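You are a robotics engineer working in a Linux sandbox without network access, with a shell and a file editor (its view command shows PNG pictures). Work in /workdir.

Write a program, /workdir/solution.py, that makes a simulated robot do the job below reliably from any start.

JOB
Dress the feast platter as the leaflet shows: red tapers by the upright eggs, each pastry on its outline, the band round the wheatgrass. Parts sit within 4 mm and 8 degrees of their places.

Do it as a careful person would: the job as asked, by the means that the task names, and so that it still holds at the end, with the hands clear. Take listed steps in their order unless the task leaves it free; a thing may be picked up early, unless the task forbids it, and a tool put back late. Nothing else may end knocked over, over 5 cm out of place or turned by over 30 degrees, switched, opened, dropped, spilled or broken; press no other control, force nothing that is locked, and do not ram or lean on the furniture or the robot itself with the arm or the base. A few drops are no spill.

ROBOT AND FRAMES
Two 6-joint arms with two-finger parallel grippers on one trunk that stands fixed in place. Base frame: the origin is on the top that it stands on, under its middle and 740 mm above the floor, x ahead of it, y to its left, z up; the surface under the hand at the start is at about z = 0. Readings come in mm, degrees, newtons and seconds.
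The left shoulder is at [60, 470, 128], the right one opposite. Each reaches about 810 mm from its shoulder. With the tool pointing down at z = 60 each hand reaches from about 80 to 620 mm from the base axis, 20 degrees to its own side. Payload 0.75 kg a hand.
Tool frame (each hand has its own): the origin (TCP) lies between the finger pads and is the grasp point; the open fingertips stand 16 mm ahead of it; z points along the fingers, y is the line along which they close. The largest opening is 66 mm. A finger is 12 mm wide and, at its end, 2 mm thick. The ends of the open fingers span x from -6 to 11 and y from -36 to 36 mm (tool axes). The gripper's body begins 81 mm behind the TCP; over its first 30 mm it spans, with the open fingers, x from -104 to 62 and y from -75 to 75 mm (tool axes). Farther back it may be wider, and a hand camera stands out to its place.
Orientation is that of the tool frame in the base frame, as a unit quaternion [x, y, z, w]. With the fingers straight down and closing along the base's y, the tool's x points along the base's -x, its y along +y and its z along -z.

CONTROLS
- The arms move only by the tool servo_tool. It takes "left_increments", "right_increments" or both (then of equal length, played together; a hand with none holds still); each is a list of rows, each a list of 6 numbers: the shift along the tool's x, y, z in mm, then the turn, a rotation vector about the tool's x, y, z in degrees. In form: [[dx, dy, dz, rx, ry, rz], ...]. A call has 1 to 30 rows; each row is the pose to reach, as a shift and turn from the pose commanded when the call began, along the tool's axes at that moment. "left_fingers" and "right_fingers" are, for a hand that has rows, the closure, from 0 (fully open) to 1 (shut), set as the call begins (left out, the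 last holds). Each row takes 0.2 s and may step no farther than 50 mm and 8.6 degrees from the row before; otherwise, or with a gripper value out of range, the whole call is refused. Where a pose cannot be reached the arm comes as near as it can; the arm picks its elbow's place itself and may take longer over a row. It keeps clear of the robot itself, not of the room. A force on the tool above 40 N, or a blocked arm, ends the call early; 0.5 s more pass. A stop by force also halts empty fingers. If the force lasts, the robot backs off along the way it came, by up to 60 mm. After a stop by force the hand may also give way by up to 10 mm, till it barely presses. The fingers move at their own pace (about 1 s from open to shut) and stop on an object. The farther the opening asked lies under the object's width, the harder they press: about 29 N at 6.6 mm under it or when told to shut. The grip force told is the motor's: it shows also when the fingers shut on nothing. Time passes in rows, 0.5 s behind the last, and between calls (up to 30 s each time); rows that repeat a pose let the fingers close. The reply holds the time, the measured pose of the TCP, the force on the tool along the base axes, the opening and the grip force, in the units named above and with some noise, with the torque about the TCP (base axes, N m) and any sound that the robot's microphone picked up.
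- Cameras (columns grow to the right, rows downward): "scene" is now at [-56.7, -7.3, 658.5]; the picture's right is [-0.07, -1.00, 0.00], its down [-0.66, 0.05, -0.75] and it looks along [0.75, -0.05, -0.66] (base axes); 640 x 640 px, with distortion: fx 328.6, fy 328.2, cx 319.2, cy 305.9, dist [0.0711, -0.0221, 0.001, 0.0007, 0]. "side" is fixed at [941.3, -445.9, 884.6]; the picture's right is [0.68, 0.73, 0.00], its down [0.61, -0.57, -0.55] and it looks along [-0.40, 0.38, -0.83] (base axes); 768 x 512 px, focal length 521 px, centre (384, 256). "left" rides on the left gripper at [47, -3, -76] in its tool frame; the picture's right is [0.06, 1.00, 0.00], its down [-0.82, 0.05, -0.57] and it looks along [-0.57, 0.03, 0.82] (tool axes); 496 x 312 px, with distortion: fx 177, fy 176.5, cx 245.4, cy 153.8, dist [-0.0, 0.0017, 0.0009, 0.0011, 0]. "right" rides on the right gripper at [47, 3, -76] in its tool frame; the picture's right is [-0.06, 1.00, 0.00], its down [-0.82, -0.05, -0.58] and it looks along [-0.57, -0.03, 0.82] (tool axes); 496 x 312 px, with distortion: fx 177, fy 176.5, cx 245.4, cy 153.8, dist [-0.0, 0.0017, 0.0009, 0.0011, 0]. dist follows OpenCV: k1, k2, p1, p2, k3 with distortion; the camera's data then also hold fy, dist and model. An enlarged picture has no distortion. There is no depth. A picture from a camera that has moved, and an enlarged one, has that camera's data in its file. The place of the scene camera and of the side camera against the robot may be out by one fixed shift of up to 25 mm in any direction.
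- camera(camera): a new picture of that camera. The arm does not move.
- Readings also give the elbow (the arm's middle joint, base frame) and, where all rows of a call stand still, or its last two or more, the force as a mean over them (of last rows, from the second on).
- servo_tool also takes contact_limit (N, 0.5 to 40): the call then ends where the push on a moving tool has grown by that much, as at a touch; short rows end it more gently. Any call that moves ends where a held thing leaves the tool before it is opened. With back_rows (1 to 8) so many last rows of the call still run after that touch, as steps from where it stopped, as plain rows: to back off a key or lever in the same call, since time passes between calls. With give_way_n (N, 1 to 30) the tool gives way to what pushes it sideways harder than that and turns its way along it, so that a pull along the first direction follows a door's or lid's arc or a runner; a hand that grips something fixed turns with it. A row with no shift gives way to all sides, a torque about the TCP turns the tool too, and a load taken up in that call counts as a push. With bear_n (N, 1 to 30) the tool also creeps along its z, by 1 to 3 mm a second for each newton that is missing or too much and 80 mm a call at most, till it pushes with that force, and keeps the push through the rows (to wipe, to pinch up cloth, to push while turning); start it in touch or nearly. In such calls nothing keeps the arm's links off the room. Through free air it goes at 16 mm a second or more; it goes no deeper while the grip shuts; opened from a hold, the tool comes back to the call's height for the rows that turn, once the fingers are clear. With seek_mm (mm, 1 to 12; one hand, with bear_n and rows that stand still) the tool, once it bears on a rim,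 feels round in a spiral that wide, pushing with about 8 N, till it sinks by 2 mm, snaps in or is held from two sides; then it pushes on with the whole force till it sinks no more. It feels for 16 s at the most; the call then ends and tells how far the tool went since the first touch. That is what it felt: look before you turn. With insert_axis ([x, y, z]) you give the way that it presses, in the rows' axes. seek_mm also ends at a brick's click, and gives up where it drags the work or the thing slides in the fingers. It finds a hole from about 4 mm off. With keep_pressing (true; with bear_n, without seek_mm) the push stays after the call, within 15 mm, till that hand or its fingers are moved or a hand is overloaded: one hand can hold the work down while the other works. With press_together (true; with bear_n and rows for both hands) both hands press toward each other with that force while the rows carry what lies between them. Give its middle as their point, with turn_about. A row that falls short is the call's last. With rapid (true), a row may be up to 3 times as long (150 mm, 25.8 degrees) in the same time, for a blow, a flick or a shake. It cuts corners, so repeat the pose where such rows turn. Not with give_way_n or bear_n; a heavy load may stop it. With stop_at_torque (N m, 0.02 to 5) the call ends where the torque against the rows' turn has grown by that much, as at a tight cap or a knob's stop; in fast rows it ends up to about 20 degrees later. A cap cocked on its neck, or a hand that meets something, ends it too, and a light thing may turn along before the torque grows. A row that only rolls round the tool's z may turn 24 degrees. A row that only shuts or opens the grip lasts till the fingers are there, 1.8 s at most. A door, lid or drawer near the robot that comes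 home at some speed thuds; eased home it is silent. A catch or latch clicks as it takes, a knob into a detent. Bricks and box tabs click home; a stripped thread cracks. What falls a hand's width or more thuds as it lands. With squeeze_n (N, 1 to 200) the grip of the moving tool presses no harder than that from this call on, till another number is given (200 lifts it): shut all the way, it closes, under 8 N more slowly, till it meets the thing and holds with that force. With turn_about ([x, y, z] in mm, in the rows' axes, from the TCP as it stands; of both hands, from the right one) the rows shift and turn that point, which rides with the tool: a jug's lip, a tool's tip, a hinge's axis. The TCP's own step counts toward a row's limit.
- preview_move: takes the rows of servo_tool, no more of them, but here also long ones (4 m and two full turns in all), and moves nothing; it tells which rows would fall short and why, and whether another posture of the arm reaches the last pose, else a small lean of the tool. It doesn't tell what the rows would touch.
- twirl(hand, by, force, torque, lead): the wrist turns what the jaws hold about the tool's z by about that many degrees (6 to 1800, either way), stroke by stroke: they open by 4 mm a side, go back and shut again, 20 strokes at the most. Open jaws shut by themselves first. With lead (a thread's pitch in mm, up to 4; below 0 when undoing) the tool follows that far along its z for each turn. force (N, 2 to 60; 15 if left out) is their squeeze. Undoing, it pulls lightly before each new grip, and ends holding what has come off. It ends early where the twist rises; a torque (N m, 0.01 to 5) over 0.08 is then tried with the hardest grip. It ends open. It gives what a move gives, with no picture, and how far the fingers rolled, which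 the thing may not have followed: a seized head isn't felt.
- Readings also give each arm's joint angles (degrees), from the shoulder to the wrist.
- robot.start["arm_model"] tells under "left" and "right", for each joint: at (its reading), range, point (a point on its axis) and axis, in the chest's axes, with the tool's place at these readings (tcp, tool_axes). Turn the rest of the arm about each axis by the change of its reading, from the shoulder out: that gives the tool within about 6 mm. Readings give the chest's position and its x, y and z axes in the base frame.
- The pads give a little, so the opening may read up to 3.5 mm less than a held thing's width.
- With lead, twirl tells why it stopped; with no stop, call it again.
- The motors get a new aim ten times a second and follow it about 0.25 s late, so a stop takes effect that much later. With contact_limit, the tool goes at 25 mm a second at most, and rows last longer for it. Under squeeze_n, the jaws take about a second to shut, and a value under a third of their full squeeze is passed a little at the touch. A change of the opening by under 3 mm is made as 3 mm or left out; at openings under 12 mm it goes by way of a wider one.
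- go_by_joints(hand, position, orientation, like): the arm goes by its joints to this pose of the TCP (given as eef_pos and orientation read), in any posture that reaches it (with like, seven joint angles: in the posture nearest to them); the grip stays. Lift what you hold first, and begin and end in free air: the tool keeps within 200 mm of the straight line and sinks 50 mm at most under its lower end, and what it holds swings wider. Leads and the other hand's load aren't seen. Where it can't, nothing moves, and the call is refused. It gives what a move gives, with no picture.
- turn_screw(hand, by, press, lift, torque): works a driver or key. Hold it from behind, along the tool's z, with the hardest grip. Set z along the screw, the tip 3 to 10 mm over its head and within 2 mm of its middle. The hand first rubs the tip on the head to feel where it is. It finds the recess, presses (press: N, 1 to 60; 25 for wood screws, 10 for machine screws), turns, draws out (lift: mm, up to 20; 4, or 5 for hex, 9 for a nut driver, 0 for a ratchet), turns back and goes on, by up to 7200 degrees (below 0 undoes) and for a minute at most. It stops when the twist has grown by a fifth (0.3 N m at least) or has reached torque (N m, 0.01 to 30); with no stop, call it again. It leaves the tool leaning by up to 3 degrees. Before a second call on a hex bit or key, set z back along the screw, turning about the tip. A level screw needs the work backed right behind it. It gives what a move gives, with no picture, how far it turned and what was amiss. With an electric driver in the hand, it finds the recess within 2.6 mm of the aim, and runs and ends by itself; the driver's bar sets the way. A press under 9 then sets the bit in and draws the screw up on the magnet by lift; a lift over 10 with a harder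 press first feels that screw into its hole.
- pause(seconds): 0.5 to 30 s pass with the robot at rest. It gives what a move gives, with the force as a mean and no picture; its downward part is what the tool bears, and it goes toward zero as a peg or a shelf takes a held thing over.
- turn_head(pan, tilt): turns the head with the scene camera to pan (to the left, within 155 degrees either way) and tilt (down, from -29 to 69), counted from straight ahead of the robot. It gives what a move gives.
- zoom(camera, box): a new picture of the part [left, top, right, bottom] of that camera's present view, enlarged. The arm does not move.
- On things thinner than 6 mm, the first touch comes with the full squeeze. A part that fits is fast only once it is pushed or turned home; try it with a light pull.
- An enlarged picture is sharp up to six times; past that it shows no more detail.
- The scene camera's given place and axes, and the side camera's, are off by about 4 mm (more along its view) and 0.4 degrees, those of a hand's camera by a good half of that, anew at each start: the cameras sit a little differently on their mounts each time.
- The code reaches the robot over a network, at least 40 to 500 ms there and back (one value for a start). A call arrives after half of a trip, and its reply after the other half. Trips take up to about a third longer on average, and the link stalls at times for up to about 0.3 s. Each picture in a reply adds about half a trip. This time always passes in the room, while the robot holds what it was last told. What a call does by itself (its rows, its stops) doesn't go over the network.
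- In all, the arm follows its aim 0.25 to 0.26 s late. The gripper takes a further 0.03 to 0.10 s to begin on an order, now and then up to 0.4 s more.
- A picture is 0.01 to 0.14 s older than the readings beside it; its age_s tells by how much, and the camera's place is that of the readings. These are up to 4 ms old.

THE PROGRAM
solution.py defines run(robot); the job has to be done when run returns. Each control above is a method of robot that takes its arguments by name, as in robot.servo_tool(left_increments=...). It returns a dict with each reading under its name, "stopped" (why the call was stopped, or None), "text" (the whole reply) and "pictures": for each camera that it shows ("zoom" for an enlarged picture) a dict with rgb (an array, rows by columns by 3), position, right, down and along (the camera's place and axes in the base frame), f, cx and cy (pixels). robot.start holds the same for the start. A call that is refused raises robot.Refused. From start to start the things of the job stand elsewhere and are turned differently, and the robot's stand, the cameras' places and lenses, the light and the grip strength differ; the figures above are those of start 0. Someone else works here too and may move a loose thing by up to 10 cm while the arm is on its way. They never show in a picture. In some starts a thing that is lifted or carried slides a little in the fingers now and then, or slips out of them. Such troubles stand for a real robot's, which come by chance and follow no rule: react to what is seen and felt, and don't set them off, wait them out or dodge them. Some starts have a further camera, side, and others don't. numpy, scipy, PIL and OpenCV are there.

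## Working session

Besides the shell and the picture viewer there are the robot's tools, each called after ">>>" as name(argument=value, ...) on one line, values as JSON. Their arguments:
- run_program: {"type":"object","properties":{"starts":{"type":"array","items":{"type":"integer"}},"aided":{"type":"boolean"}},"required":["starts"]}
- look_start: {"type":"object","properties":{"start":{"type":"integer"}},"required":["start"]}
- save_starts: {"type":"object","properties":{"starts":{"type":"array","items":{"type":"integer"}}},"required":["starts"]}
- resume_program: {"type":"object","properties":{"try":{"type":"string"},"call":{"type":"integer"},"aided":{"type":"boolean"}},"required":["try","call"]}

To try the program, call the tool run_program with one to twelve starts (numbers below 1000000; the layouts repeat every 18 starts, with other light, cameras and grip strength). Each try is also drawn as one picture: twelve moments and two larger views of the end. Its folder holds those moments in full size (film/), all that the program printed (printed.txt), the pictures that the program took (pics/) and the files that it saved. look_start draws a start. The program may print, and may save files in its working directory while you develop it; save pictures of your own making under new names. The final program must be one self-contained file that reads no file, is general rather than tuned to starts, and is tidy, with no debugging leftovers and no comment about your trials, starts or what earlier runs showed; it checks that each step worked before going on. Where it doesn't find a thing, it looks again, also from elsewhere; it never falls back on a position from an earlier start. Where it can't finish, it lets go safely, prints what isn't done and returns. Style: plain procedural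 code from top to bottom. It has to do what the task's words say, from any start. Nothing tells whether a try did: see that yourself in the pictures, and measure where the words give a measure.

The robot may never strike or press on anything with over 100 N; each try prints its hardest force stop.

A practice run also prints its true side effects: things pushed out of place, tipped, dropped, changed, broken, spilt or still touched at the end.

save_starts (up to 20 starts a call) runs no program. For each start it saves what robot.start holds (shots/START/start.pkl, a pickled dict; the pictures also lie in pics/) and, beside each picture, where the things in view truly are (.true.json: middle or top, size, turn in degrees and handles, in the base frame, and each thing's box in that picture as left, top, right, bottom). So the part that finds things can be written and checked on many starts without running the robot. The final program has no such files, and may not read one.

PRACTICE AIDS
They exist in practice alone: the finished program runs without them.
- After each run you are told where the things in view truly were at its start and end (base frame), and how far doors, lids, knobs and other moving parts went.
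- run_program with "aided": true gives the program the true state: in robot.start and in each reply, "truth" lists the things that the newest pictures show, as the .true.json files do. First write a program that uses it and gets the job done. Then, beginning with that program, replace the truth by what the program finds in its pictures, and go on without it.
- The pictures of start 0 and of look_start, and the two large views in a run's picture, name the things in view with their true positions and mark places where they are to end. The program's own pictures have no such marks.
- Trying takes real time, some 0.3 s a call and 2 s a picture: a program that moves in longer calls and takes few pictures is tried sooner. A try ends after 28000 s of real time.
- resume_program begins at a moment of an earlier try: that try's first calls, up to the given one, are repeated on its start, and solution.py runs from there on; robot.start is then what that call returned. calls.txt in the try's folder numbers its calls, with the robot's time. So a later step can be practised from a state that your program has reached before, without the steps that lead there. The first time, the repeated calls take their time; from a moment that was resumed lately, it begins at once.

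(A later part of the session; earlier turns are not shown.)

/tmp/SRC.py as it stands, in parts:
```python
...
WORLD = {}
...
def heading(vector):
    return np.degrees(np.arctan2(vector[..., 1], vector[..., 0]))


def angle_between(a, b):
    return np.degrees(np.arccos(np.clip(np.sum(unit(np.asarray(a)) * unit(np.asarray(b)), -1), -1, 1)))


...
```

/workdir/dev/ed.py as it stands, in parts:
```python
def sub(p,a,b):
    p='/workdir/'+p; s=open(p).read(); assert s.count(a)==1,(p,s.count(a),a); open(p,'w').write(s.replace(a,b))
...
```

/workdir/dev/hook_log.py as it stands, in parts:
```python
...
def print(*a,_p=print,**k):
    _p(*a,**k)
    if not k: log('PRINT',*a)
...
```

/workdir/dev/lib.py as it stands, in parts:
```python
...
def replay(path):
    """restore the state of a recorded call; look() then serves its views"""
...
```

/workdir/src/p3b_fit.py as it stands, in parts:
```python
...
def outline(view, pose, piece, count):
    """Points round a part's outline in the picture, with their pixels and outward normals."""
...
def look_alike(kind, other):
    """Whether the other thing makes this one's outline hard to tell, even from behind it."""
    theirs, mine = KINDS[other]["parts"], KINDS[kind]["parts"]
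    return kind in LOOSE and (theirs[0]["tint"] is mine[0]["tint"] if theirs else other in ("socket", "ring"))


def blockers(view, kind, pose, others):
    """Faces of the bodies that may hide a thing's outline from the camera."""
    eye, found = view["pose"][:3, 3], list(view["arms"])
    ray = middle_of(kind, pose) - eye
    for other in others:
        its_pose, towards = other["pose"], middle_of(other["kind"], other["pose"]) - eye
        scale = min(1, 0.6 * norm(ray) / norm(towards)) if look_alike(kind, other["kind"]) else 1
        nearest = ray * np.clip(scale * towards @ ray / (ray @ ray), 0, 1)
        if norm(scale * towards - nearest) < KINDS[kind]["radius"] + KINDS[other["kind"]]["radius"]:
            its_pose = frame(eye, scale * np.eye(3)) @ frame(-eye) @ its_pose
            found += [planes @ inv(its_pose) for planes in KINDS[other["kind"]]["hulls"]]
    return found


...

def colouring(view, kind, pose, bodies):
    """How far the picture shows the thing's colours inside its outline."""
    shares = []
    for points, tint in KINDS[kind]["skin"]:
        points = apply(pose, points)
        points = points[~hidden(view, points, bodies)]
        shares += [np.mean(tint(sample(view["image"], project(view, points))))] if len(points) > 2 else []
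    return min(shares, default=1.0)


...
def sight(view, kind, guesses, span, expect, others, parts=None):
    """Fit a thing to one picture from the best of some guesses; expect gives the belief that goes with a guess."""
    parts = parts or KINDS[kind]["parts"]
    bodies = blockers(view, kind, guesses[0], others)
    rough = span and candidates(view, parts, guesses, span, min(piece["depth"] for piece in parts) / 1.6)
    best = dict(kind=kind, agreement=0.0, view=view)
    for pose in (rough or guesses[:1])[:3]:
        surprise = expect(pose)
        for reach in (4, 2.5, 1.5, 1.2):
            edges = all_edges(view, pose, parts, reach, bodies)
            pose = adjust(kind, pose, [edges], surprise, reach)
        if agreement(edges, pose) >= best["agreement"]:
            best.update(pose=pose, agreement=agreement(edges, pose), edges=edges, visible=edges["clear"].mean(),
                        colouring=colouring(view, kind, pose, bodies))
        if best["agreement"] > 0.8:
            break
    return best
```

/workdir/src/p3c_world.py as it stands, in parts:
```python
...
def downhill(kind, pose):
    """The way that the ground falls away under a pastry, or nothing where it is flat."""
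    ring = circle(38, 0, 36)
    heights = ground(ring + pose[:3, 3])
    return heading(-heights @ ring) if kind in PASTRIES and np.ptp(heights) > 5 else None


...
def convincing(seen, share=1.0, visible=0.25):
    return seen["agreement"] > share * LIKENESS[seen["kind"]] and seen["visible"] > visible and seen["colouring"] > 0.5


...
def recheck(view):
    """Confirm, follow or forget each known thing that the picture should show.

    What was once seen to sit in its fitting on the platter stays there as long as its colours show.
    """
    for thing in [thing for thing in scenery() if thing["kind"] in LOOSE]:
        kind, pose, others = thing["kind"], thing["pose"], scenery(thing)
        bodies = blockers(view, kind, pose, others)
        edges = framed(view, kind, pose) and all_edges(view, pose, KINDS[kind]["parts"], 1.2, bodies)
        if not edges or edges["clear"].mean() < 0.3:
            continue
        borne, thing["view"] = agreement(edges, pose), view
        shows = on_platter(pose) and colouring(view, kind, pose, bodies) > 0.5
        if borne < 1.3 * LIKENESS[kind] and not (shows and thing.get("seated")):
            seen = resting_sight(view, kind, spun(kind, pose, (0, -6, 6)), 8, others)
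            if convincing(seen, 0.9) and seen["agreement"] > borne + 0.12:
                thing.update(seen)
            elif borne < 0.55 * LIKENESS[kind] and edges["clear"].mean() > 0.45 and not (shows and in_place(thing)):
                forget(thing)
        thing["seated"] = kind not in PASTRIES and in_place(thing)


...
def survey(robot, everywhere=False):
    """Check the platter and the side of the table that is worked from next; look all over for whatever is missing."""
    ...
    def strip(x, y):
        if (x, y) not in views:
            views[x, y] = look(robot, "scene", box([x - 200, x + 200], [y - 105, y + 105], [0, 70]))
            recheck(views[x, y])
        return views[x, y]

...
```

```bash
cd /workdir && cat src/p7_act.py; cat dev/hook_log.py
```

```text
# ---------------------------------------------------------------- taking and putting down

def holding(hand):
    return ARM[hand]["gap"] > 0.45 * KINDS[ARM[hand]["held"]["kind"]]["width"]


def glide(robot, goals, pace=10):
    """Move one or both hands in a straight line."""
    stopped = drive(robot, {hand: line(hand, tool(hand), goal, pace) for hand, goal in goals.items()})
    if stopped:
        raise Trouble(f"a move was stopped: {stopped}")


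def planned(hand, thing, slots):
    goals = [WORLD["platter"] @ slot for slot in slots] or free_spots(hand, thing["kind"], obstacles(thing))
    move = plan_move(hand, thing, goals)
    if move is None:
        raise Trouble(f"no way was found to move the {thing['kind']}")
    return move


def check_held(robot, hand, measure=True):
    """Whether the thing is held as it was; trouble where it is gone."""
    if not holding(hand):
        raise Trouble(f"the {ARM[hand]['held']['kind']} is not in the hand")
    return not has_slid(robot, hand, measure)


def take(robot, hand, thing, slots):
    """Look at the thing from close by, grip it and lift it; it is left where it proves to be in place."""
    kind, way = thing["kind"], HANDLING[thing["kind"]]
    move = planned(hand, thing, slots)
    travel(robot, hand, shift(z=way["rise"]) @ move["take"], move["opening"])
    if not inspect(robot, hand, thing):
        raise Trouble(f"the {kind} is no longer where it was")
    if in_place(thing):
        return
    move = planned(hand, thing, slots)
    travel(robot, hand, shift(z=way["rise"]) @ move["take"], move["opening"])
    for height, tolerance in ((max(22, way["rise"] - 55), 1.5), (0, 1.0)):
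        glide(robot, {hand: shift(z=height) @ move["take"]})
        settle(robot, hand, shift(z=height) @ move["take"], PAD, tolerance, 1.3 * tolerance)
    fingers(robot, {hand: 0}, way["squeeze"], rows=8)
    off_centre = apply(inv(tool(hand)) @ move["take"], PAD)[1]
    thing["in_hand"], ARM[hand]["held"] = shift(y=-off_centre) @ inv(tool(hand)) @ thing["pose"], thing
    if not holding(hand):
        raise Trouble(f"the fingers missed the {kind}")
    glide(robot, {hand: shift(z=way["rise"]) @ move["take"]}, 8)
    check_held(robot, hand)


def lower(robot, hand, goal, height, expected):
    """Bring the held thing to a height over the goal; returns whether it got there unmoved in the fingers."""
    thing = ARM[hand]["held"]
    sideways, tries = (1.3, 6) if height > 5 else (2.0, 2)
    target = shift(z=height) @ twin(thing["kind"], goal, thing["pose"]) @ inv(thing["in_hand"])
    change = to_row(inv(shift(z=height) @ expected) @ target)
    if norm(change[:3]) > 9 or norm(change[3:]) > 9 or joint_margin(hand, joints_for(hand, target)) < -4:
        return False
    glide(robot, {hand: target}, 7)
    off = settle(robot, hand, target, thing["in_hand"][:3, 3], 0.6 * sideways, 1.6, tries)
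    if norm(off) > 9:
        raise Trouble(f"something is in the way of the {thing['kind']}")
    return check_held(robot, hand, False) and norm(off[:2]) < sideways and abs(off[2]) < 3


def put(robot, hand, slots):
    """Put the held thing in one of the slots, or on a free spot from where it can be taken better."""
    thing = ARM[hand]["held"]
    way = HANDLING[thing["kind"]]
    for _ in range(4):
        move, before = planned(hand, thing, slots), WORLD["platter"]
        travel(robot, hand, shift(z=way["rise"]) @ move["put"])
        find_platter(robot)
        goal = WORLD["platter"] @ inv(before) @ move["goal"] if on_platter(move["goal"]) else move["goal"]
        check_held(robot, hand)
        if all(lower(robot, hand, goal, height, move["put"]) for height in way["stops"]):
            break
    else:
        raise Trouble(f"the {thing['kind']} could not be lined up")
    fingers(robot, {hand: max(move["release"], ARM[hand]["gap"] + 6)})
    thing["pose"], ARM[hand]["held"] = resting(thing["kind"], thing["pose"]), None
    glide(robot, {hand: within_reach(hand, shift(z=way["rise"]) @ tool(hand))})


# ---------------------------------------------------------------- turning the platter

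RIM_OPENING, RIM_BACK = 16, shift(z=-28)
RIM_WAYS = list(itertools.product(range(0, 360, 8), (28, 14, 0), (-90, 90)))
RIM_GRIPS = np.array([turn("z", angle) @ shift(165.3, 0, 8) @ turn("y", lean) @ grip((0, 0, 0), yaw)
                      for angle, lean, yaw in RIM_WAYS])


def rim_holds(hand, poses):
    """Where this hand can pinch the rim and follow it through the platter's poses: cost, bearing and grip."""
    things = [thing for thing in scenery() if thing["kind"] != "platter"]
    scenes = [np.vstack([placed_balls(thing["kind"], pose @ inv(poses[0]) @ thing["pose"] if on_platter(thing["pose"])
                                      else thing["pose"]) for thing in things]) for pose in poses]
    q = joints_for(hand, poses[:, None] @ RIM_GRIPS)
    margin = np.minimum(joint_margin(hand, q), joint_margin(hand, joints_for(hand, poses[:, None] @ RIM_GRIPS @ RIM_BACK)))
    holds = []
    for k in np.nonzero((margin.min(0) > 1) & (np.abs(np.diff(q, axis=0)).max((0, 2)) < 40))[0]:
        room, height = np.min([hand_room(pose @ RIM_GRIPS[k], RIM_OPENING, balls) for pose, balls in zip(poses, scenes)], 0)
        if room > 4 and height > 2 and min(arm_room(hand, *step) for step in zip(q[:, k], scenes)) > 8:
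            cost = ramp(room, 12, 4) + ramp(margin[:, k].min(), 10, 0) + (28 - RIM_WAYS[k][1]) / 40
            holds.append((cost, RIM_WAYS[k][0], RIM_GRIPS[k]))
    return holds


def turned(angle, shares):
    """The platter's poses as it is turned and, where the way is free, eased back towards its own spot."""
    way = WORLD["home"][:3, 3] - WORLD["platter"][:3, 3]
    way *= min(1, 30 / max(norm(way), 1))
    for thing in WORLD["things"]:
        balls = placed_balls(thing["kind"], thing["pose"])
        if not on_platter(thing["pose"]) and np.min(
                norm((balls[:, :3] - WORLD["platter"][:3, 3] - way)[:, :2], axis=1) - balls[:, 3]) < 172:
            way *= 0
    return frame(np.outer(shares, way)) @ WORLD["platter"] @ turn("z", angle * shares)


def plan_stroke(angle):
    """The first of as few equal strokes as will turn the platter by the angle, and each hand's grip for it."""
    for count in range(1 + int(abs(angle) // 95), 12):
        poses = turned(angle / count, np.linspace(0, 1, 9))
        pairs = [(left[0] + right[0] + ramp((right[1] - left[1]) % 360, 140, 95), left[2], right[2])
                 for left, right in itertools.product(*[rim_holds(hand, poses) for hand in HANDS])
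                 if 95 < (right[1] - left[1]) % 360 < 220]
        if pairs:
            return angle / count, dict(zip(HANDS, min(pairs, key=lambda pair: pair[0])[1:]))
    raise Trouble("the platter's rim cannot be held")


def stroke(robot, angle, grips):
    """Pinch the rim with both hands, turn the platter about its middle and let go."""
    before = WORLD["platter"]
    for hand in HANDS if angle > 0 else HANDS[::-1]:
        travel(robot, hand, before @ grips[hand] @ RIM_BACK, RIM_OPENING)
    find_platter(robot)
    start = WORLD["platter"]
    if norm(to_row(inv(before) @ start)) > 4:
        return 0.0
    glide(robot, {hand: start @ grips[hand] for hand in HANDS}, 7)
    for hand in HANDS:
        settle(robot, hand, start @ grips[hand], PAD, 1.2, 1.5)
    fingers(robot, dict.fromkeys(HANDS, 0), 15)
    shares = np.linspace(0, 1, 5 + int(abs(angle) / 3))[1:]
    poses = turned(angle, shares - 0.12 * np.sin(2 * np.pi * shares))
    stopped = drive(robot, {hand: list(joints_for(hand, poses @ grips[hand])) for hand in HANDS}, free=False)
    now, then = (np.array([apply(hold(hand), PAD) for hand in HANDS]) for hold in (tool, grips.get))
    pose = turn("z", heading(now[1] - now[0]) - heading(then[1] - then[0]))
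    move_platter(shift(*(now.mean(0) - apply(pose, then.mean(0)))[:2], FLOOR) @ pose)
    fingers(robot, dict.fromkeys(HANDS, RIM_OPENING))
    glide(robot, {hand: tool(hand) @ RIM_BACK for hand in HANDS})
    find_platter(robot)
    if stopped:
        raise Trouble(f"turning the platter was stopped: {stopped}")
    return wrap(heading(WORLD["platter"][:3, 0]) - heading(start[:3, 0]))


def turn_platter(robot, angle):
    for _ in range(7):
        if abs(angle) < 6:
            return
        angle -= stroke(robot, *plan_stroke(angle))
    raise Trouble("the platter did not turn")


# ---------------------------------------------------------------- the job

EASY = 2.4


def slot_costs(hand, slots, angle):
    """How awkward each slot would be with the platter turned by the angle."""
    now = WORLD["platter"]
    move_platter(now @ turn("z", angle))
    balls = obstacles(*[thing for thing in WORLD["things"] if on_platter(thing["pose"]) and not in_place(thing)])
    costs = np.array([ease(hand, kind, WORLD["platter"] @ slot, balls) for kind, slot in slots])
    move_platter(now)
    return costs


def best_turn(hand, slots):
    """The turn that brings the most slots within easy reach for the fewest strokes."""
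    def merit(angle):
        costs = slot_costs(hand, slots, angle)
        handy = costs[costs < EASY]
        return np.sum(EASY + 2 - handy) / (1 + abs(angle) / 120) - min(costs.min(), 99) / 100
    return max((angle for angle in range(-170, 181, 10) if abs(angle) > 15), key=merit)


def clear_platter(robot, thing):
    """Take a thing that lies astray on the platter to its place or off the platter, turning it within reach."""
    kind, hand = thing["kind"], KINDS[thing["kind"]]["hand"]
    lying = [(kind, inv(WORLD["platter"]) @ thing["pose"])]
    if not bring_round(robot, hand, lying, 3):
        slots = open_slots([kind] if kind in next_step() else [])
        transfer(robot, hand, thing, [slot for (_, slot), cost in zip(slots, slot_costs(hand, slots, 0)) if cost < EASY])


def bring_round(robot, hand, slots, allowance=0):
    """Turn the platter if none of the slots is handy and one can be made so; returns whether it was turned."""
    now = slot_costs(hand, slots, 0).min()
    angle = best_turn(hand, slots) if now > EASY + allowance else 0
    if angle and slot_costs(hand, slots, angle).min() < now - 0.5:
        turn_platter(robot, angle)
        return True
    return False


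def transfer(robot, hand, thing, slots):
    take(robot, hand, thing, slots)
    if ARM[hand]["held"] is not None:
        put(robot, hand, slots)


def advance(robot, kinds):
    """Put one more thing of these kinds in its place, or turn the platter so that one can be."""
    loose = [thing for thing in WORLD["things"] if not in_place(thing)]
    astray = [thing for thing in loose if on_platter(thing["pose"])]
    if astray and WORLD["doubt"] < 3:
        clear_platter(robot, astray[0])
        return
    choices = [(ease(hand, thing["kind"], thing["pose"], obstacles(thing)) + 20 * (hand != KINDS[kinds[0]]["hand"])
                + 2 * thing.get("tries", 0), hand, thing) for thing in loose if thing["kind"] in kinds for hand in HANDS]
    choices = sorted((choice for choice in choices if open_slots([choice[2]["kind"]])), key=lambda choice: choice[0])
    if not choices:
        raise Trouble(f"no {open_slots(kinds)[0][0]} was found")
    hand = choices[0][1]
    slots = open_slots({thing["kind"] for _, its_hand, thing in choices if its_hand == hand})
    if not bring_round(robot, hand, slots):
        costs = slot_costs(hand, slots, 0)
        kind = slots[np.argmin(costs)][0]
        thing = next(thing for _, its_hand, thing in choices if its_hand == hand and thing["kind"] == kind)
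        thing["tries"] = thing.get("tries", 0) + 1
        transfer(robot, hand, thing,
             [slot for (its, slot), cost in zip(slots, costs) if its == kind and cost <= max(EASY, costs.min())])
        thing["tries"] -= 1.5


def park(robot):
    for hand in HANDS:
        if norm(tool(hand)[:3, 3] - PARK[hand][:3, 3]) > 40:
            travel(robot, hand, PARK[hand])


def attempt(robot, action, *arguments):
    """Do something that may fail; returns whether it worked."""
    try:
        action(robot, *arguments)
        return True
    except (Trouble, robot.Refused) as trouble:
        print(f"Trouble: {trouble}")
        return False


def drop_low(robot, hand):
    """Let the held thing go from as low as it can be brought just here."""
    thing = ARM[hand]["held"]
    load, balls, pose = placed_balls(thing["kind"], thing["in_hand"]), obstacles(), tool(hand)
    while room_at(hand, joints_for(hand, shift(z=-2) @ pose), ARM[hand]["gap"], balls, load) > 1 and pose[2, 3] > 0:
        pose = shift(z=-2) @ pose
    glide(robot, {hand: pose})


def withdraw(robot, hand):
    """Open the hand and take it away, straight up where no clear way is found."""
    if norm(tool(hand)[:3, 3] - PARK[hand][:3, 3]) > 40:
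        fingers(robot, {hand: min(66, ARM[hand]["gap"] + 10)})
        if not travel(robot, hand, PARK[hand], must=False):
            glide(robot, {hand: lifted(hand, tool(hand), 230)})
            travel(robot, hand, PARK[hand])
    anchor(robot, hand)


def let_go(robot):
    """After trouble: set down what is held, open the hands and take them away."""
    for hand in HANDS:
        if ARM[hand]["held"] is not None:
            fingers(robot, {hand: 0})
            if holding(hand):
                attempt(robot, put, hand, [])
        if ARM[hand]["held"] is not None:
            if holding(hand):
                attempt(robot, drop_low, hand)
            forget(ARM[hand]["held"])
            ARM[hand]["held"] = None
        attempt(robot, withdraw, hand)


def prepare(robot):
    park(robot)
    for hand in HANDS:
        anchor(robot, hand)
    if "home" not in WORLD:
        level_world(robot)
        WORLD["home"] = WORLD["platter"]
    find_furniture(robot)
    for hand in HANDS:
        survey(robot, True)
        calibrate(robot, hand)


def off_home():
    return wrap(heading(WORLD["home"][:3, 0]) - heading(WORLD["platter"][:3, 0]))


def work(robot):
    """Look how things stand and do what comes next."""
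    park(robot)
    survey(robot, WORLD["doubt"] > 0)
    WORLD["step"] = next_step()
    if WORLD["step"]:
        advance(robot, WORLD["step"])
    elif abs(off_home()) > 6:
        turn_platter(robot, off_home())
    else:
        WORLD["finished"] = True


def run(robot):
    take_stock(robot)
    if not any(attempt(robot, prepare) for _ in range(3)):
        let_go(robot)
        print("Not done: nothing was put on the platter.")
        return
    WORLD.update(step=(), finished=False)
    for _ in range(90):
        if attempt(robot, work):
            WORLD["doubt"] = 0
        else:
            WORLD["doubt"] += 1
            WORLD["failures"].append(WORLD["step"])
            let_go(robot)
        if WORLD["finished"] or WORLD["failures"].count(()) == PATIENCE:
            break
    attempt(robot, park)
    undone = [f"a {kind} is not in its place" for kind, _ in open_slots(LOOSE)]
    undone += ["the platter is not turned back"] * int(abs(off_home()) > 10)
    print("Not done: " + "; ".join(undone) + "." if undone else "The platter is dressed.")

import pickle,time,functools,traceback
np.set_printoptions(precision=1,suppress=True,linewidth=200)
_S=dict(calls=0,pics=0,truth=None,off=np.zeros(3),force=0,t=0)
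_NAME={'wheatgrass pot':'pot','red band':'band','feast egg':'egg','saffron pakhlava':'pakhlava','red taper':'red taper','yellow taper':'yellow taper','copper feast platter':'platter'}
_W={}; _T0=time.time(); _MOVES=[]
_LOG=open('log.txt','w')
def log(*a): print('%4d/%3d %4.0fs'%(_S['calls'],_S['pics'],_S['t']),*a,file=_LOG,flush=True)
class _Robot:
    def __init__(s,r): s.r=r; s.start=r.start; s.Refused=r.Refused
    def __getattr__(s,n):
        def f(**k):
            if n=='servo_tool' and _S.get('dump'): pass
            t0=time.time(); rep=getattr(s.r,n)(**k); _W[n]=_W.get(n,0)+time.time()-t0; _S['calls']+=1; _S['pics']+=n=='zoom'
            if rep.get('truth'): _S['truth']=rep['truth']
            if 'time' in rep: _S['t']=rep['time']; _S['rep']={a:b for a,b in rep.items() if a not in('pictures','truth')}
            if rep.get('stopped'): log('STOPPED',rep['stopped'])
            _S['text']=rep.get('text','')
            if n=='servo_tool' and ('short' in _S['text'] or 'reach' in _S['text']): log('TEXT',_S['text'][:300])
            if 'heard' in rep.get('text','') or 'sound' in rep.get('text',''): log('SOUND',[l for l in rep['text'].split('\n') if 'heard' in l or 'sound' in l])
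            return rep
        return f
def _true(thing):
    if not _S['truth']: return ''
    c=[t for t in _S['truth'] if _NAME.get(t['name'],t['name'])==thing['kind']]
    m=middle_of(thing['kind'],thing['pose'])
    if not c: return ''
    t=min(c,key=lambda t:norm(np.array(t['centre'])+_S['off']-m)); e=m-np.array(t['centre'])-_S['off']
    return ' err %s tilt %.0f/%s'%(e,angle_between(thing['pose'][:3,2],[0,0,1]),t.get('tilt')) if norm(e)<40 else ''
def _wrap(name,after=None,before=None):
    f=globals()[name]
    def g(*a,**k):
        pre=before(*a,**k) if before else None
        r=f(*a,**k)
        if after: after(r,pre,*a,**k)
        return r
    globals()[name]=g
def _lv(r,pre,robot):
    if robot.start.get('truth'): _S['off']=np.r_[WORLD['platter'][:2,3]-robot.start['truth'][0]['centre'][:2],0]
    log('platter',WORLD['platter'][:2,3],'off',_S['off'])
_wrap('level_world',_lv)
_wrap('calibrate',lambda r,p,robot,h:log('calibrated',h,ARM[h]['offsets']))
def _lean(T): return angle_between(T[:3,2],[0,0,-1])
_wrap('plan_move',lambda r,p,h,t,g:log(' plan',t['kind'],t['pose'][:3,3],'None' if r is None else ('lean %.0f %.0f open %s %s final %d'%(_lean(r['take']),_lean(r['put']),r['opening'],r['release'],r['final']),np.array(r['cost']).T.round(1).tolist())))
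_wrap('inspect',lambda r,p,robot,h,t:log(' inspect',r,'change',to_row(inv(p)@t['pose']),_true(t)),lambda robot,h,t:t['pose'])
def _fh(r,p,robot,h,m):
    t=ARM[h]['held']; d=t['in_hand']@inv(p)
    log('  held','SLID' if r else '',_S.pop('seen',''),'gap %.1f'%ARM[h]['gap'],'moved',middle_of(t['kind'],t['in_hand'])-middle_of(t['kind'],p),to_row(d)[3:],_true(t))
_wrap('has_slid',_fh,lambda robot,h,m:(_S.pop('seen',0),ARM[h]['held']['in_hand'])[1])
_wrap('sight_held',lambda x,p,*a:_S.update(seen=_S.get('seen','')+' %s%.2f/%.1f'%(x['view']['camera'][0],x['agreement'],x['visible'])))
_wrap('fingers',lambda r,p,robot,g,*a,**k:log('  fingers',{h:(round(float(g[h]),1),ARM[h]['gap'],_S['rep'][h+'_finger_force']) for h in g}))
_wrap('settle',lambda r,p,robot,h,*a,**k:log('  settle',r,'n',_S['calls']-p,'F',np.array(_S['rep'][h+'_contact_force'])),lambda *a,**k:_S['calls'])
def _lo(r,p,robot,h,goal,height,exp):
    t=ARM[h]['held']; log('  lower',height,r,t['pose'][:3,3]-goal[:3,3]-[0,0,height],'%.1f deg'%misplacement(t['kind'],t['pose'],goal)[1])
_wrap('lower',_lo)
def _fp(r,p,robot,*a):
    d=to_row(inv(p)@WORLD['platter'])[[0,1,5]]
    if norm(d)>0.5: log('  platter moved',d)
_wrap('find_platter',_fp,lambda *a:WORLD['platter'])
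def _st(r,p,robot,a,g):
    log(' stroke %.0f got %.1f centre'%(a,r),WORLD['platter'][:2,3]-p[:2,3],[(round(heading(apply(p@g[h],PAD)-p[:3,3])%360),round(_lean(g[h]))) for h in HANDS])
_wrap('stroke',_st,lambda *a:WORLD['platter'])
def _sv(r,p,robot,*a):
    out=[]
    for t in WORLD['things']:
        if on_platter(t['pose']):
            d,a=min(misplacement(t['kind'],t['pose'],WORLD['platter']@s) for s in SLOTS[t['kind']]); out.append('%s %.1f/%.0f'%(t['kind'][:3],d,a))
    log('survey missing',{k:missing(k) for k in LOOSE if missing(k)},'|',' '.join(out))
    _snap()
_wrap('survey',_sv)
def _snap():
    def bare(t): return {k:v for k,v in t.items() if k not in('view','edges')}
    pickle.dump(dict(ARM={h:dict(ARM[h],held=None) for h in HANDS},WORLD=dict(WORLD,things=[bare(t) for t in WORLD['things']]),LENS={k:dict(v,rgb=np.zeros(v['rgb'].shape[:2]+(0,))) for k,v in LENS.items()},off=_S['off']),open('state%04d.pkl'%_S['calls'],'wb'))
_wrap('advance',None,lambda robot,k:log('ADVANCE',k))
def print(*a,_p=print,**k):
    _p(*a,**k)
    if not k: log('PRINT',*a)
def _pl(r,p,robot,poses,**k):
    for h in poses: _MOVES.append((_S['calls'],h,_S.get('in','')=='settle',len(poses[h]),*p[h],link_angles(h,ARM[h]['sent']),ARM[h]['q'],ARM[h]['lag'].copy(),ARM[h]['held'] is not None))
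_wrap('play',_pl,lambda robot,poses,**k:{h:(link_angles(h,ARM[h]['sent']),ARM[h]['q']) for h in poses})
_wrap('settle',lambda *a,**k:_S.update({'in':''}),lambda *a,**k:_S.update({'in':'settle'}))
_wrap('route',lambda r,p,h,g,o,b,load:load is not None and log('  route','None' if r is None else '%d rows top %.0f'%(len(r),max(tool_at(h,q)[2,3] for q in r))))
def _pack(v):
    v=dict(v); g=LENS[v['camera']]['gain']; v['gain']=g; v['png']=cv2.imencode('.png',np.uint8(np.clip(np.round(v.pop('image')/g),0,255)),[cv2.IMWRITE_PNG_COMPRESSION,1])[1]; return v
_VIEWS=[]
_wrap('look',lambda r,p,*a,**k:_VIEWS.append(r))
def _record(name):
    f=globals()[name]
    def g(robot,*a,**k):
        def bare(t): return {k:(_pack(v) if k=='view' else v) for k,v in t.items() if k!='edges' and (k!='view' or any(t is x for x in a))}
        idx=lambda t:None if t is None else [i for i,x in enumerate(WORLD['things']) if x is t][0]
        d=pickle.dumps(dict(ARM={h:dict(ARM[h],held=idx(ARM[h]['held'])) for h in HANDS},WORLD=dict(WORLD,things=[bare(t) for t in WORLD['things']]),args=[('thing',idx(x)) if isinstance(x,dict) else x for x in a],off=_S['off']))
        n=len(_VIEWS); c=_S['calls']
        try: return f(robot,*a,**k)
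        finally:
            pickle.dump(dict(state=d,views=[_pack(v) for v in _VIEWS[n:]],truth=_S['truth'],name=name),open('rec%04d_%s.pkl'%(c,name),'wb'))
            if name!='find_platter': _VIEWS.clear()
    globals()[name]=g
for _n in ('has_slid','inspect','survey','find_platter'): _record(_n)
_run=run
def run(robot):
    try: _run(_Robot(robot))
    except Exception: log(traceback.format_exc()); raise
    finally: log('END wall %.0f'%(time.time()-_T0),{k:round(v) for k,v in _W.items()}); pickle.dump(_MOVES,open('moves.pkl','wb')); pickle.dump(_S['truth'],open('truth.pkl','wb'))
```

```bash
cd /workdir && cat dev/lib.py dev/ed.py dev/t_survey.py dev/t_inspect.py dev/t_plan.py dev/recs.py dev/ov.py; cat build.sh; cat dev/brief.sh dev/seg.sh dev/ctx.sh
```

```text
import sys,pickle,time,glob,json,os; sys.path[:0]=['/workdir/dev','/workdir']
import numpy as np
SRC=''.join(open(f).read() for f in sorted(glob.glob('/workdir/src/p*.py')))
exec(compile(SRC,'SRC','exec'))
open('/tmp/SRC.py','w').write(SRC)
from base import unpack
from mont import mont
np.set_printoptions(precision=1,suppress=True,linewidth=190)
class R: pass
DATA={0:'006_start0',1:'006_start1',**{s:'009_start%d'%s for s in (3,5,6,7,8,9,11,13,15,17)}}
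def view_of(v):
    v=dict(v); v['image']=cv2.imdecode(v['png'],1).astype(np.float32)*v['gain']
    if 'arms' not in v: v['arms']=[FINGER_FACES@inv(v['tool']@np.diag([1,k,1,1])@shift(y=33)) for k in (1,-1)] if 'tool' in v else []
    return v
def refloor(views=()):
    for k,v in dict(mirages=[],abandoned=[],doubt=0,home=WORLD['platter']).items(): WORLD.setdefault(k,v)
    D=shift(z=FLOOR-WORLD['platter'][2,3])
    if D[2,3]==0: return
    WORLD['platter']=D@WORLD['platter']; WORLD['scene']=D@WORLD['scene']
    for h in HANDS: ARM[h]['base']=D@ARM[h]['base']
    for t in WORLD.get('things',[]):
        if on_platter(t['pose']): t['pose']=D@t['pose']
    for v in list(views)+[t['view'] for t in WORLD.get('things',[]) if 'view' in t]:
        v['pose']=D@v['pose']; v['arms']=[p@inv(D) for p in v['arms']]
        if 'tool' in v: v['tool']=D@v['tool']
def load(s):
    d=pickle.load(open('/workdir/runs/%s/data.pkl'%DATA[s],'rb'))
    for k,st in (('ARM',ARM),('WORLD',WORLD),('LENS',LENS)): st.clear(); st.update(d[k])
    d['scene']=[view_of(v) for v in d['scene']]; d['hand']=[(n,c,view_of(v)) for n,c,v in d['hand']]
    refloor(d['scene']+[x[2] for x in d['hand']])
    return d
def bgr(v,k=1): 
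    im=np.uint8(np.clip(np.nan_to_num(v['image'] if isinstance(v,dict) else v),0,255))[...,::-1].copy()
    return im if k==1 else cv2.resize(im,None,fx=k,fy=k,interpolation=cv2.INTER_CUBIC)
def dots(im,px,k=1,col=(0,255,0),r=1):
    for p in np.asarray(px).reshape(-1,2):
        if np.all(np.abs(p)<5000): cv2.circle(im,tuple(np.int32((p*k-.5)*16)),int(r*16),col,-1,cv2.LINE_AA,4)
    return im
def show(v,things,centre,half=45,size=300,edges=None):
    c=np.array(centre,float); sc=v['f']/norm(c-v['pose'][:3,3]); k=size/(2*half*sc); p0=project(v,c)-half*sc
    im=cv2.warpAffine(bgr(v),np.array([[k,0,(.5-p0[0])*k-.5],[0,k,(.5-p0[1])*k-.5]]),(size,size),flags=cv2.INTER_CUBIC)
    for t in things:
        for p in KINDS[t['kind']]['parts'] or [part(KINDS[t['kind']]['body'],None,40)]: dots(im,outline(v,t['pose'],p,p['count'])[1]-p0,k,(255,255,0),.9)
    if edges: dots(im,edges['pixels'][edges['strength']>.3]-p0,k,(0,255,0),.7)
    return im
def inview(v,c,m=20):
    p=project(v,np.array(c,float)); return np.all(p>m) and np.all(p<np.array(v['image'].shape[1::-1])-m) and apply(inv(v['pose']),c)[2]>30
def log(*a): pass
def furnish(d):
    global look
    keep=look; seq=iter([d['scene'][4],d['scene'][2],d['scene'][3]]*3); look=lambda *a,**k: next(seq)
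    WORLD.update(fixed=[],things=[]); find_furniture(None); look=keep
    for h in HANDS: ARM[h]['held']=None
NAME={'wheatgrass pot':'pot','red band':'band','feast egg':'egg','saffron pakhlava':'pakhlava','red taper':'red taper','yellow taper':'yellow taper'}
def replay(path):
    """restore the state of a recorded call; look() then serves its views"""
    global look
    r=pickle.load(open(path,'rb')); d=pickle.loads(r['state'])
    ARM.clear(); ARM.update(d['ARM']); WORLD.clear(); WORLD.update(d['WORLD'])
    for t in WORLD['things']:
        if 'view' in t: t['view']=view_of(t['view'])
    for h in HANDS:
        if ARM[h]['held'] is not None: ARM[h]['held']=WORLD['things'][ARM[h]['held']]
    r['args']=[WORLD['things'][a[1]] if isinstance(a,tuple) else a for a in d['args']]; r['off']=d['off']
    r['views']=[view_of(v) for v in r['views']]; refloor(r['views'])
    def look(robot,camera,points=None):
        c=[v for v in r['views'] if v['camera']==camera]
        if points is None or len(c)==1: return c[0]
        m=np.mean(points,0); return min(c,key=lambda v:norm(project(v,m)-np.array(v['image'].shape[1::-1])/2))
    return r
def truth_of(r,thing):
    c=[t for t in r['truth'] or [] if NAME.get(t['name'])==thing['kind']]; m=middle_of(thing['kind'],thing['pose'])
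    return min(c,key=lambda t:norm(np.array(t['centre'])+r['off']-m)) if c else None
def sub(p,a,b):
    p='/workdir/'+p; s=open(p).read(); assert s.count(a)==1,(p,s.count(a),a); open(p,'w').write(s.replace(a,b))
def between(p,a,b,new):
    p='/workdir/'+p; s=open(p).read(); i=s.index(a); j=s.index(b,i) if b else len(s); open(p,'w').write(s[:i]+new+s[j:])
# first survey of each run from scratch, against truth
exec(open('/workdir/dev/lib.py').read())
for d in sys.argv[1:]:
    r=replay(sorted(glob.glob(d+'/rec*_survey.pkl'))[0]); t0=time.time(); n=[0]
    keep=look
    def look(*a,**k): n[0]+=1; return keep(*a,**k)
    survey(None,True); out=[]
    for t in WORLD['things']:
        if on_platter(t['pose']): out.append('PLATTER '+t['kind'])
        if t['kind']=='shekerbura' or t['pose'][2,2]<.99 and t['kind']=='pakhlava': out.append('%s %s y%.0f t%.0f a%.2f'%(t['kind'][:3],t['pose'][:2,3].round(),heading(t['pose'][:3,0]),angle_between(t['pose'][:3,2],[0,0,1]),t['agreement']))
    print(d[-7:],'%.0fs'%(time.time()-t0),n,{k:missing(k) for k in LOOSE if missing(k)},' | '.join(out),flush=True)
exec(open('/workdir/dev/lib.py').read())
E={};OUT={};ims=[]
for s in DATA:
    d=load(s); furnish(d); P=WORLD['platter'].copy()
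    look=lambda *a,**k:d['scene'][1]
    find_platter(None); print(s,to_row(inv(P)@WORLD['platter'])[[0,1,5]],end=' ')
    for kind in LOOSE:
        if kind=='shekerbura':
            for v in d['scene'][9:11]:
                c=at_height(v,np.array([320,320.]),15)
                if missing(kind): search(v,kind,[c[:2]+[x,y] for x in (-55,55) for y in (-55,55)],False)
        else:
            left=KINDS[kind]['hand']=='left'; search(d['scene'][2 if left else 3],kind,[(x,y*(1 if left else -1.15)) for x in (380,490,600,700) for y in (190,300,410)],False)
    print({k:missing(k) for k in LOOSE if missing(k)},end=' ')
    for n,c,v in d['hand']:
        look=lambda *a,**k:v
        if n=='far': T=[t for t in WORLD['things'] if t['kind'] in PASTRIES and inview(v,t['pose'][:3,3],70)]
        else: T=[min([t for t in WORLD['things'] if t['kind']==NAME[n]],key=lambda t:norm(middle_of(t['kind'],t['pose'])-c))]
        for t in T:
            P0=t['pose']; ok=inspect(None,v['camera'],t); k=t['kind']
            if not ok: print('[fail',k,']',end=''); ims.append(show(v,[t],middle_of(k,P0),55,200)); continue
            if n=='far': E.setdefault(k+' change',[]).append(to_row(inv(P0)@t['pose'])); continue
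            tr=min(d['truth'],key=lambda x:norm(np.array(x['centre'])+d['off']-c)); e=middle_of(k,t['pose'])-c; et=angle_between(t['pose'][:3,2],[0,0,1])-tr['tilt']
            E.setdefault(k,[]).append(np.r_[e,et])
            if norm(e[:2])>3 or abs(et)>5: print('[',k,e.round(1),'%.0f'%et,tr['tilt'],']',end='')
    print(); OUT[s]=dict(WORLD,things=[dict(kind=t['kind'],pose=t['pose']) for t in WORLD['things']])
for k in E: print(k,np.median(E[k],0),np.std(E[k],0))
pickle.dump(OUT,open('/workdir/dev/worlds.pkl','wb')); mont(ims,'/tmp/m.png',8,1)
exec(open('/workdir/dev/lib.py').read())
W=pickle.load(open('dev/worlds18.pkl','rb'))
def setup(s):
    d=pickle.load(open('/workdir/runs/009_start3/data.pkl','rb')) if not ARM else None
    if d: ARM.update(d['ARM']); LENS.update(d['LENS'])
    import copy; WORLD.clear(); WORLD.update(copy.deepcopy(W[s]))
    for h in HANDS: ARM[h]['held']=None; ARM[h]['offsets']=np.zeros(6); ARM[h]['base']=np.eye(4); ARM[h]['q']=joints_for(h,PARK[h])
def lean(T): return angle_between(T[:3,2],[0,0,-1])
if __name__=='__main__':
  for s in map(int,sys.argv[1:]):
    setup(s); print('start',s)
    for kinds in STEPS:
        h=KINDS[kinds[0]]['hand']
        for n in range(20):
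            sl=open_slots(kinds)
            if not sl: break
            balls=obstacles(); t0=time.time()
            es=[ease(h,k,WORLD['platter']@x,balls) for k,x in sl]
            if min(es)>4:
                k,x=sl[0]; a=heading(SHOULDER[h]-WORLD['platter'][:3,3])-heading((WORLD['platter']@x)[:3,3]-WORLD['platter'][:3,3])
                move_platter(WORLD['platter']@turn('z',a)); print('  turn',np.round(es,1)); continue
            kind=sl[np.argmin(es)][0]; goals=[WORLD['platter']@x for (k,x),e in zip(sl,es) if k==kind and e<=4]
            T=[t for t in WORLD['things'] if t['kind']==kind and not in_place(t)]
            if not T: break
            t=min(T,key=lambda t:ease(h,kind,t['pose'],obstacles(t))); t1=time.time()
            p=plan_move(h,t,goals); t2=time.time()
            if p is None: print('  NO PLAN',kind,t['pose'][:3,3]); t['pose']=goals[0]; continue
            if len(p['cost'])>2 or sum(c[0] for c in p['cost'])+p['cost'][0][1]>5 or t2-t0>2: print('  ',kind,'d%.0f'%norm((t['pose'][:3,3]-SHOULDER[h])[:2]),'lean %.0f %.0f'%(lean(p['take']),lean(p['put'])),p['opening'],p['release'],np.array(p['cost']).T.round(1).tolist(),'%.1fs %.1fs'%(t1-t0,t2-t1))
            t['pose']=p['goal']
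# recs.py OUT cols rec.pkl[:k] ... : montage of the recorded views
exec(open('/workdir/dev/lib.py').read())
ims=[]
for p in sys.argv[3:]:
    p,_,k=p.partition(':'); r=pickle.load(open(p,'rb'))
    for v in ([r['views'][int(k)]] if k else r['views']):
        im=bgr(view_of(v)); im=cv2.resize(im,(480,int(480*im.shape[0]/im.shape[1])),interpolation=cv2.INTER_AREA); im=np.pad(im,((0,480-im.shape[0]),(0,0),(0,0)))
        cv2.putText(im,os.path.basename(p)[3:-4],(4,14),0,.5,(0,255,255),1); ims.append(im)
c=int(sys.argv[2]); ims+=[0*ims[0]]*(-len(ims)%c)
cv2.imwrite(sys.argv[1],np.vstack([np.hstack(ims[i:i+c]) for i in range(0,len(ims),c)]))
exec(open('/workdir/dev/lib.py').read())
def overlay(path,k=0,size=640):
    r=replay(path); v=r['views'][k]; im=bgr(v)
    for t in scenery():
        if t['kind'] in LOOSE+('leaflet',):
            for p in (KINDS[t['kind']]['parts'] if t['kind']!='leaflet' else [part(SHEET,None,200)]): dots(im,outline(v,t['pose'],p,p['count'])[1],1,(255,255,0),.9)
    return cv2.resize(im,(size,size*im.shape[0]//im.shape[1]))
if __name__=='__main__':
    cv2.imwrite('/tmp/a.png',np.hstack([overlay(*( (p.split(':')[0],int(p.split(':')[1])) if ':' in p else (p,))) for p in sys.argv[1:]]))
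#!/bin/sh
# build.sh [hook ...]: solution.py = src/p*.py + hooks
cd /workdir; cat src/p*.py > solution.py; for h in "$@"; do cat dev/$h.py >> solution.py; done; python3 -m py_compile solution.py && wc -l solution.py
#!/bin/sh
# brief.sh RUN : condensed log
grep -E "ADVANCE|stroke|PRINT|TEXT|SLID|STOPPED|SOUND|False|None$|END|final 0|lower .* (False)" /workdir/runs/$1/log.txt | cut -c1-170
#!/bin/sh
# seg.sh RUN FROM TO : log lines between two call numbers
awk -v a=$2 -v b=$3 '$1+0>=a && $1+0<=b' /workdir/runs/$1/log.txt | sed -E 's/(survey missing [^|]*)\|.*(.{70})$/\1|..\2/; s/ +/ /g; s/; the commanded pose is now the measured one//' | cut -c1-${4:-190}
#!/bin/sh
# ctx.sh RUN PATTERN BEFORE AFTER
grep -v -E "route|ADVANCE" /workdir/runs/$1/log.txt | grep -B$3 -A$4 -E "$2" | sed -E 's/(survey missing [^|]*)\|.*/\1/; s/ +/ /g; s/; the commanded pose is now the measured one//; s/stopped in row/row/' | cut -c1-170
```

```bash
cd /workdir && cat > /tmp/e.py <<'EOF'
exec(open('/workdir/dev/ed.py').read())
f='src/p3b_fit.py'
sub(f,'''def blockers(view, kind, pose, others):
    """Faces of the bodies that may hide a thing's outline from the camera."""''','''def blockers(view, kind, pose, others, alike=True):
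    """Faces of the bodies that may hide a thing from the camera, with or without those that look like it."""''')
sub(f,'''if look_alike(kind, other["kind"]) else 1''','''if alike and look_alike(kind, other["kind"]) else 1''')
sub(f,'''def colouring(view, kind, pose, bodies):
    """How far the picture shows the thing's colours inside its outline."""
    shares = []
''','''def colouring(view, kind, pose, others):
    """How far the picture shows the thing's colours inside its outline."""
    shares, bodies = [], blockers(view, kind, pose, others, False)
''')
sub(f,'colouring=colouring(view, kind, pose, bodies))','colouring=colouring(view, kind, pose, others))')
f='src/p3c_world.py'
sub(f,'colouring(view, kind, pose, bodies) > 0.5','colouring(view, kind, pose, others) > 0.5')
sub(f,'[y - 105, y + 105], [0, 70]','[y - 105, y + 105], [0, 100]')
EOF
python3 /tmp/e.py; cat > /tmp/t.py <<'EOF'
exec(open('/workdir/dev/lib.py').read())
r=replay(sorted(glob.glob('runs/016_start9/rec*_survey.pkl'))[0])
for t in r['truth']: 
    if 'pakh' in t['name']: print(t)
print([ (b[:2,3],heading(b[:3,0])) for b in WORLD['boards']], r['off'])
_a=admit
def admit(s):
    ok=_a(s)
    if s['kind']=='pakhlava' and 'pose' in s: print(ok,s['pose'][:3,3],'a %.2f v %.2f c %.2f'%(s['agreement'],s['visible'],s['colouring']),'tilt %.0f'%angle_between(s['pose'][:3,2],[0,0,1]), downhill('pakhlava',s['pose']))
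    return ok
survey(None,True)
EOF
python3 /tmp/t.py
```

```text
{'name': 'saffron pakhlava', 'centre': [414.0, 217.0, 24.0], 'size': [66.0, 40.0, 28.0], 'yaw': 169.0, 'tilt': 0, 'foot_top_z': [10.0, 38.0]}
{'name': 'saffron pakhlava', 'centre': [400.0, 280.0, 24.0], 'size': [66.0, 40.0, 28.0], 'yaw': 180.0, 'tilt': 0, 'foot_top_z': [10.0, 38.0]}
{'name': 'saffron pakhlava', 'centre': [653.0, 178.0, 21.0], 'size': [66.0, 40.0, 28.0], 'yaw': 84.0, 'tilt': 27, 'foot_top_z': [-2.0, 44.0]}
{'name': 'saffron pakhlava', 'centre': [497.0, 205.0, 24.0], 'size': [66.0, 40.0, 28.0], 'yaw': 180.0, 'tilt': 0, 'foot_top_z': [10.0, 38.0]}
[(array([495.2, 292.3]), np.float64(0.010374967385907888)), (array([ 496. , -346.2]), np.float64(0.050671757978933786))] [-4.2 14.   0. ]
False [609.3  31.9   5. ] a 0.00 v 1.00 c 0.00 tilt 0 None
False [502.8  93.6   5.1] a 0.02 v 1.00 c 0.00 tilt 0 None
False [395.8  30.7   4.9] a 0.05 v 0.97 c 0.00 tilt 0 None
False [395.  -88.8   4.9] a 0.04 v 0.96 c 0.00 tilt 0 None
False [ 501.7 -149.6    5. ] a 0.02 v 1.00 c 0.00 tilt 0 None
False [609.9 -89.8   5.1] a 0.00 v 1.00 c 0.00 tilt 0 None
True [396.  293.   10.2] a 0.80 v 1.00 c 0.88 tilt 0 None
True [492.7 293.2  10.1] a 0.79 v 1.00 c 0.97 tilt 0 None
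True [492.8 368.   10.2] a 0.79 v 1.00 c 0.93 tilt 0 None
False [493.4 293.2  10. ] a 0.86 v 0.17 c 1.00 tilt 0 None
False [496.4 366.6   9.9] a 0.28 v 0.30 c 0.80 tilt 0 None
False [477.2 302.2  10. ] a 0.17 v 0.59 c 0.00 tilt 0 None
False [417.7 281.1  10. ] a 0.12 v 0.65 c 0.02 tilt 0 None
True [492.9 218.   10.2] a 0.80 v 1.00 c 0.85 tilt 0 None
True [409.9 230.2  10.2] a 0.83 v 1.00 c 0.87 tilt 0 None
False [647.3 193.4   5.4] a 0.32 v 1.00 c 0.62 tilt 20 -20.00000000000001
False [644.6 193.8   8.1] a 0.28 v 1.00 c 0.69 tilt 20 -25.000000000000014
False [646.6 192.4   5.9] a 0.32 v 1.00 c 0.59 tilt 20 -20.00000000000001
False [646.3 192.6   6.4] a 0.40 v 1.00 c 0.59 tilt 22 -20.00000000000001
False [358.9 582.4   0. ] a 0.17 v 0.77 c 1.00 tilt 0 None
False [378.4 575.8   0. ] a 0.11 v 0.77 c 1.00 tilt 0 None
False [504.1 557.1   0. ] a 0.08 v 1.00 c 0.01 tilt 0 None
False [326.6 373.5  -0.1] a 0.12 v 1.00 c 0.00 tilt 1 180.0
False [457.1 112.3   5.4] a 0.25 v 1.00 c 0.00 tilt 1 None
False [647.5 193.7   5.5] a 0.31 v 1.00 c 0.62 tilt 20 -20.00000000000001
False [376.2  67.1   5.8] a 0.25 v 0.79 c 0.00 tilt 2 None
False [485.5 119.2   5.3] a 0.17 v 1.00 c 0.40 tilt 1 None
False [376.4  67.    5.8] a 0.25 v 0.79 c 0.00 tilt 2 None
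True [351.8  13.4   5.1] a 0.45 v 0.34 c 1.00 tilt 0 None
```

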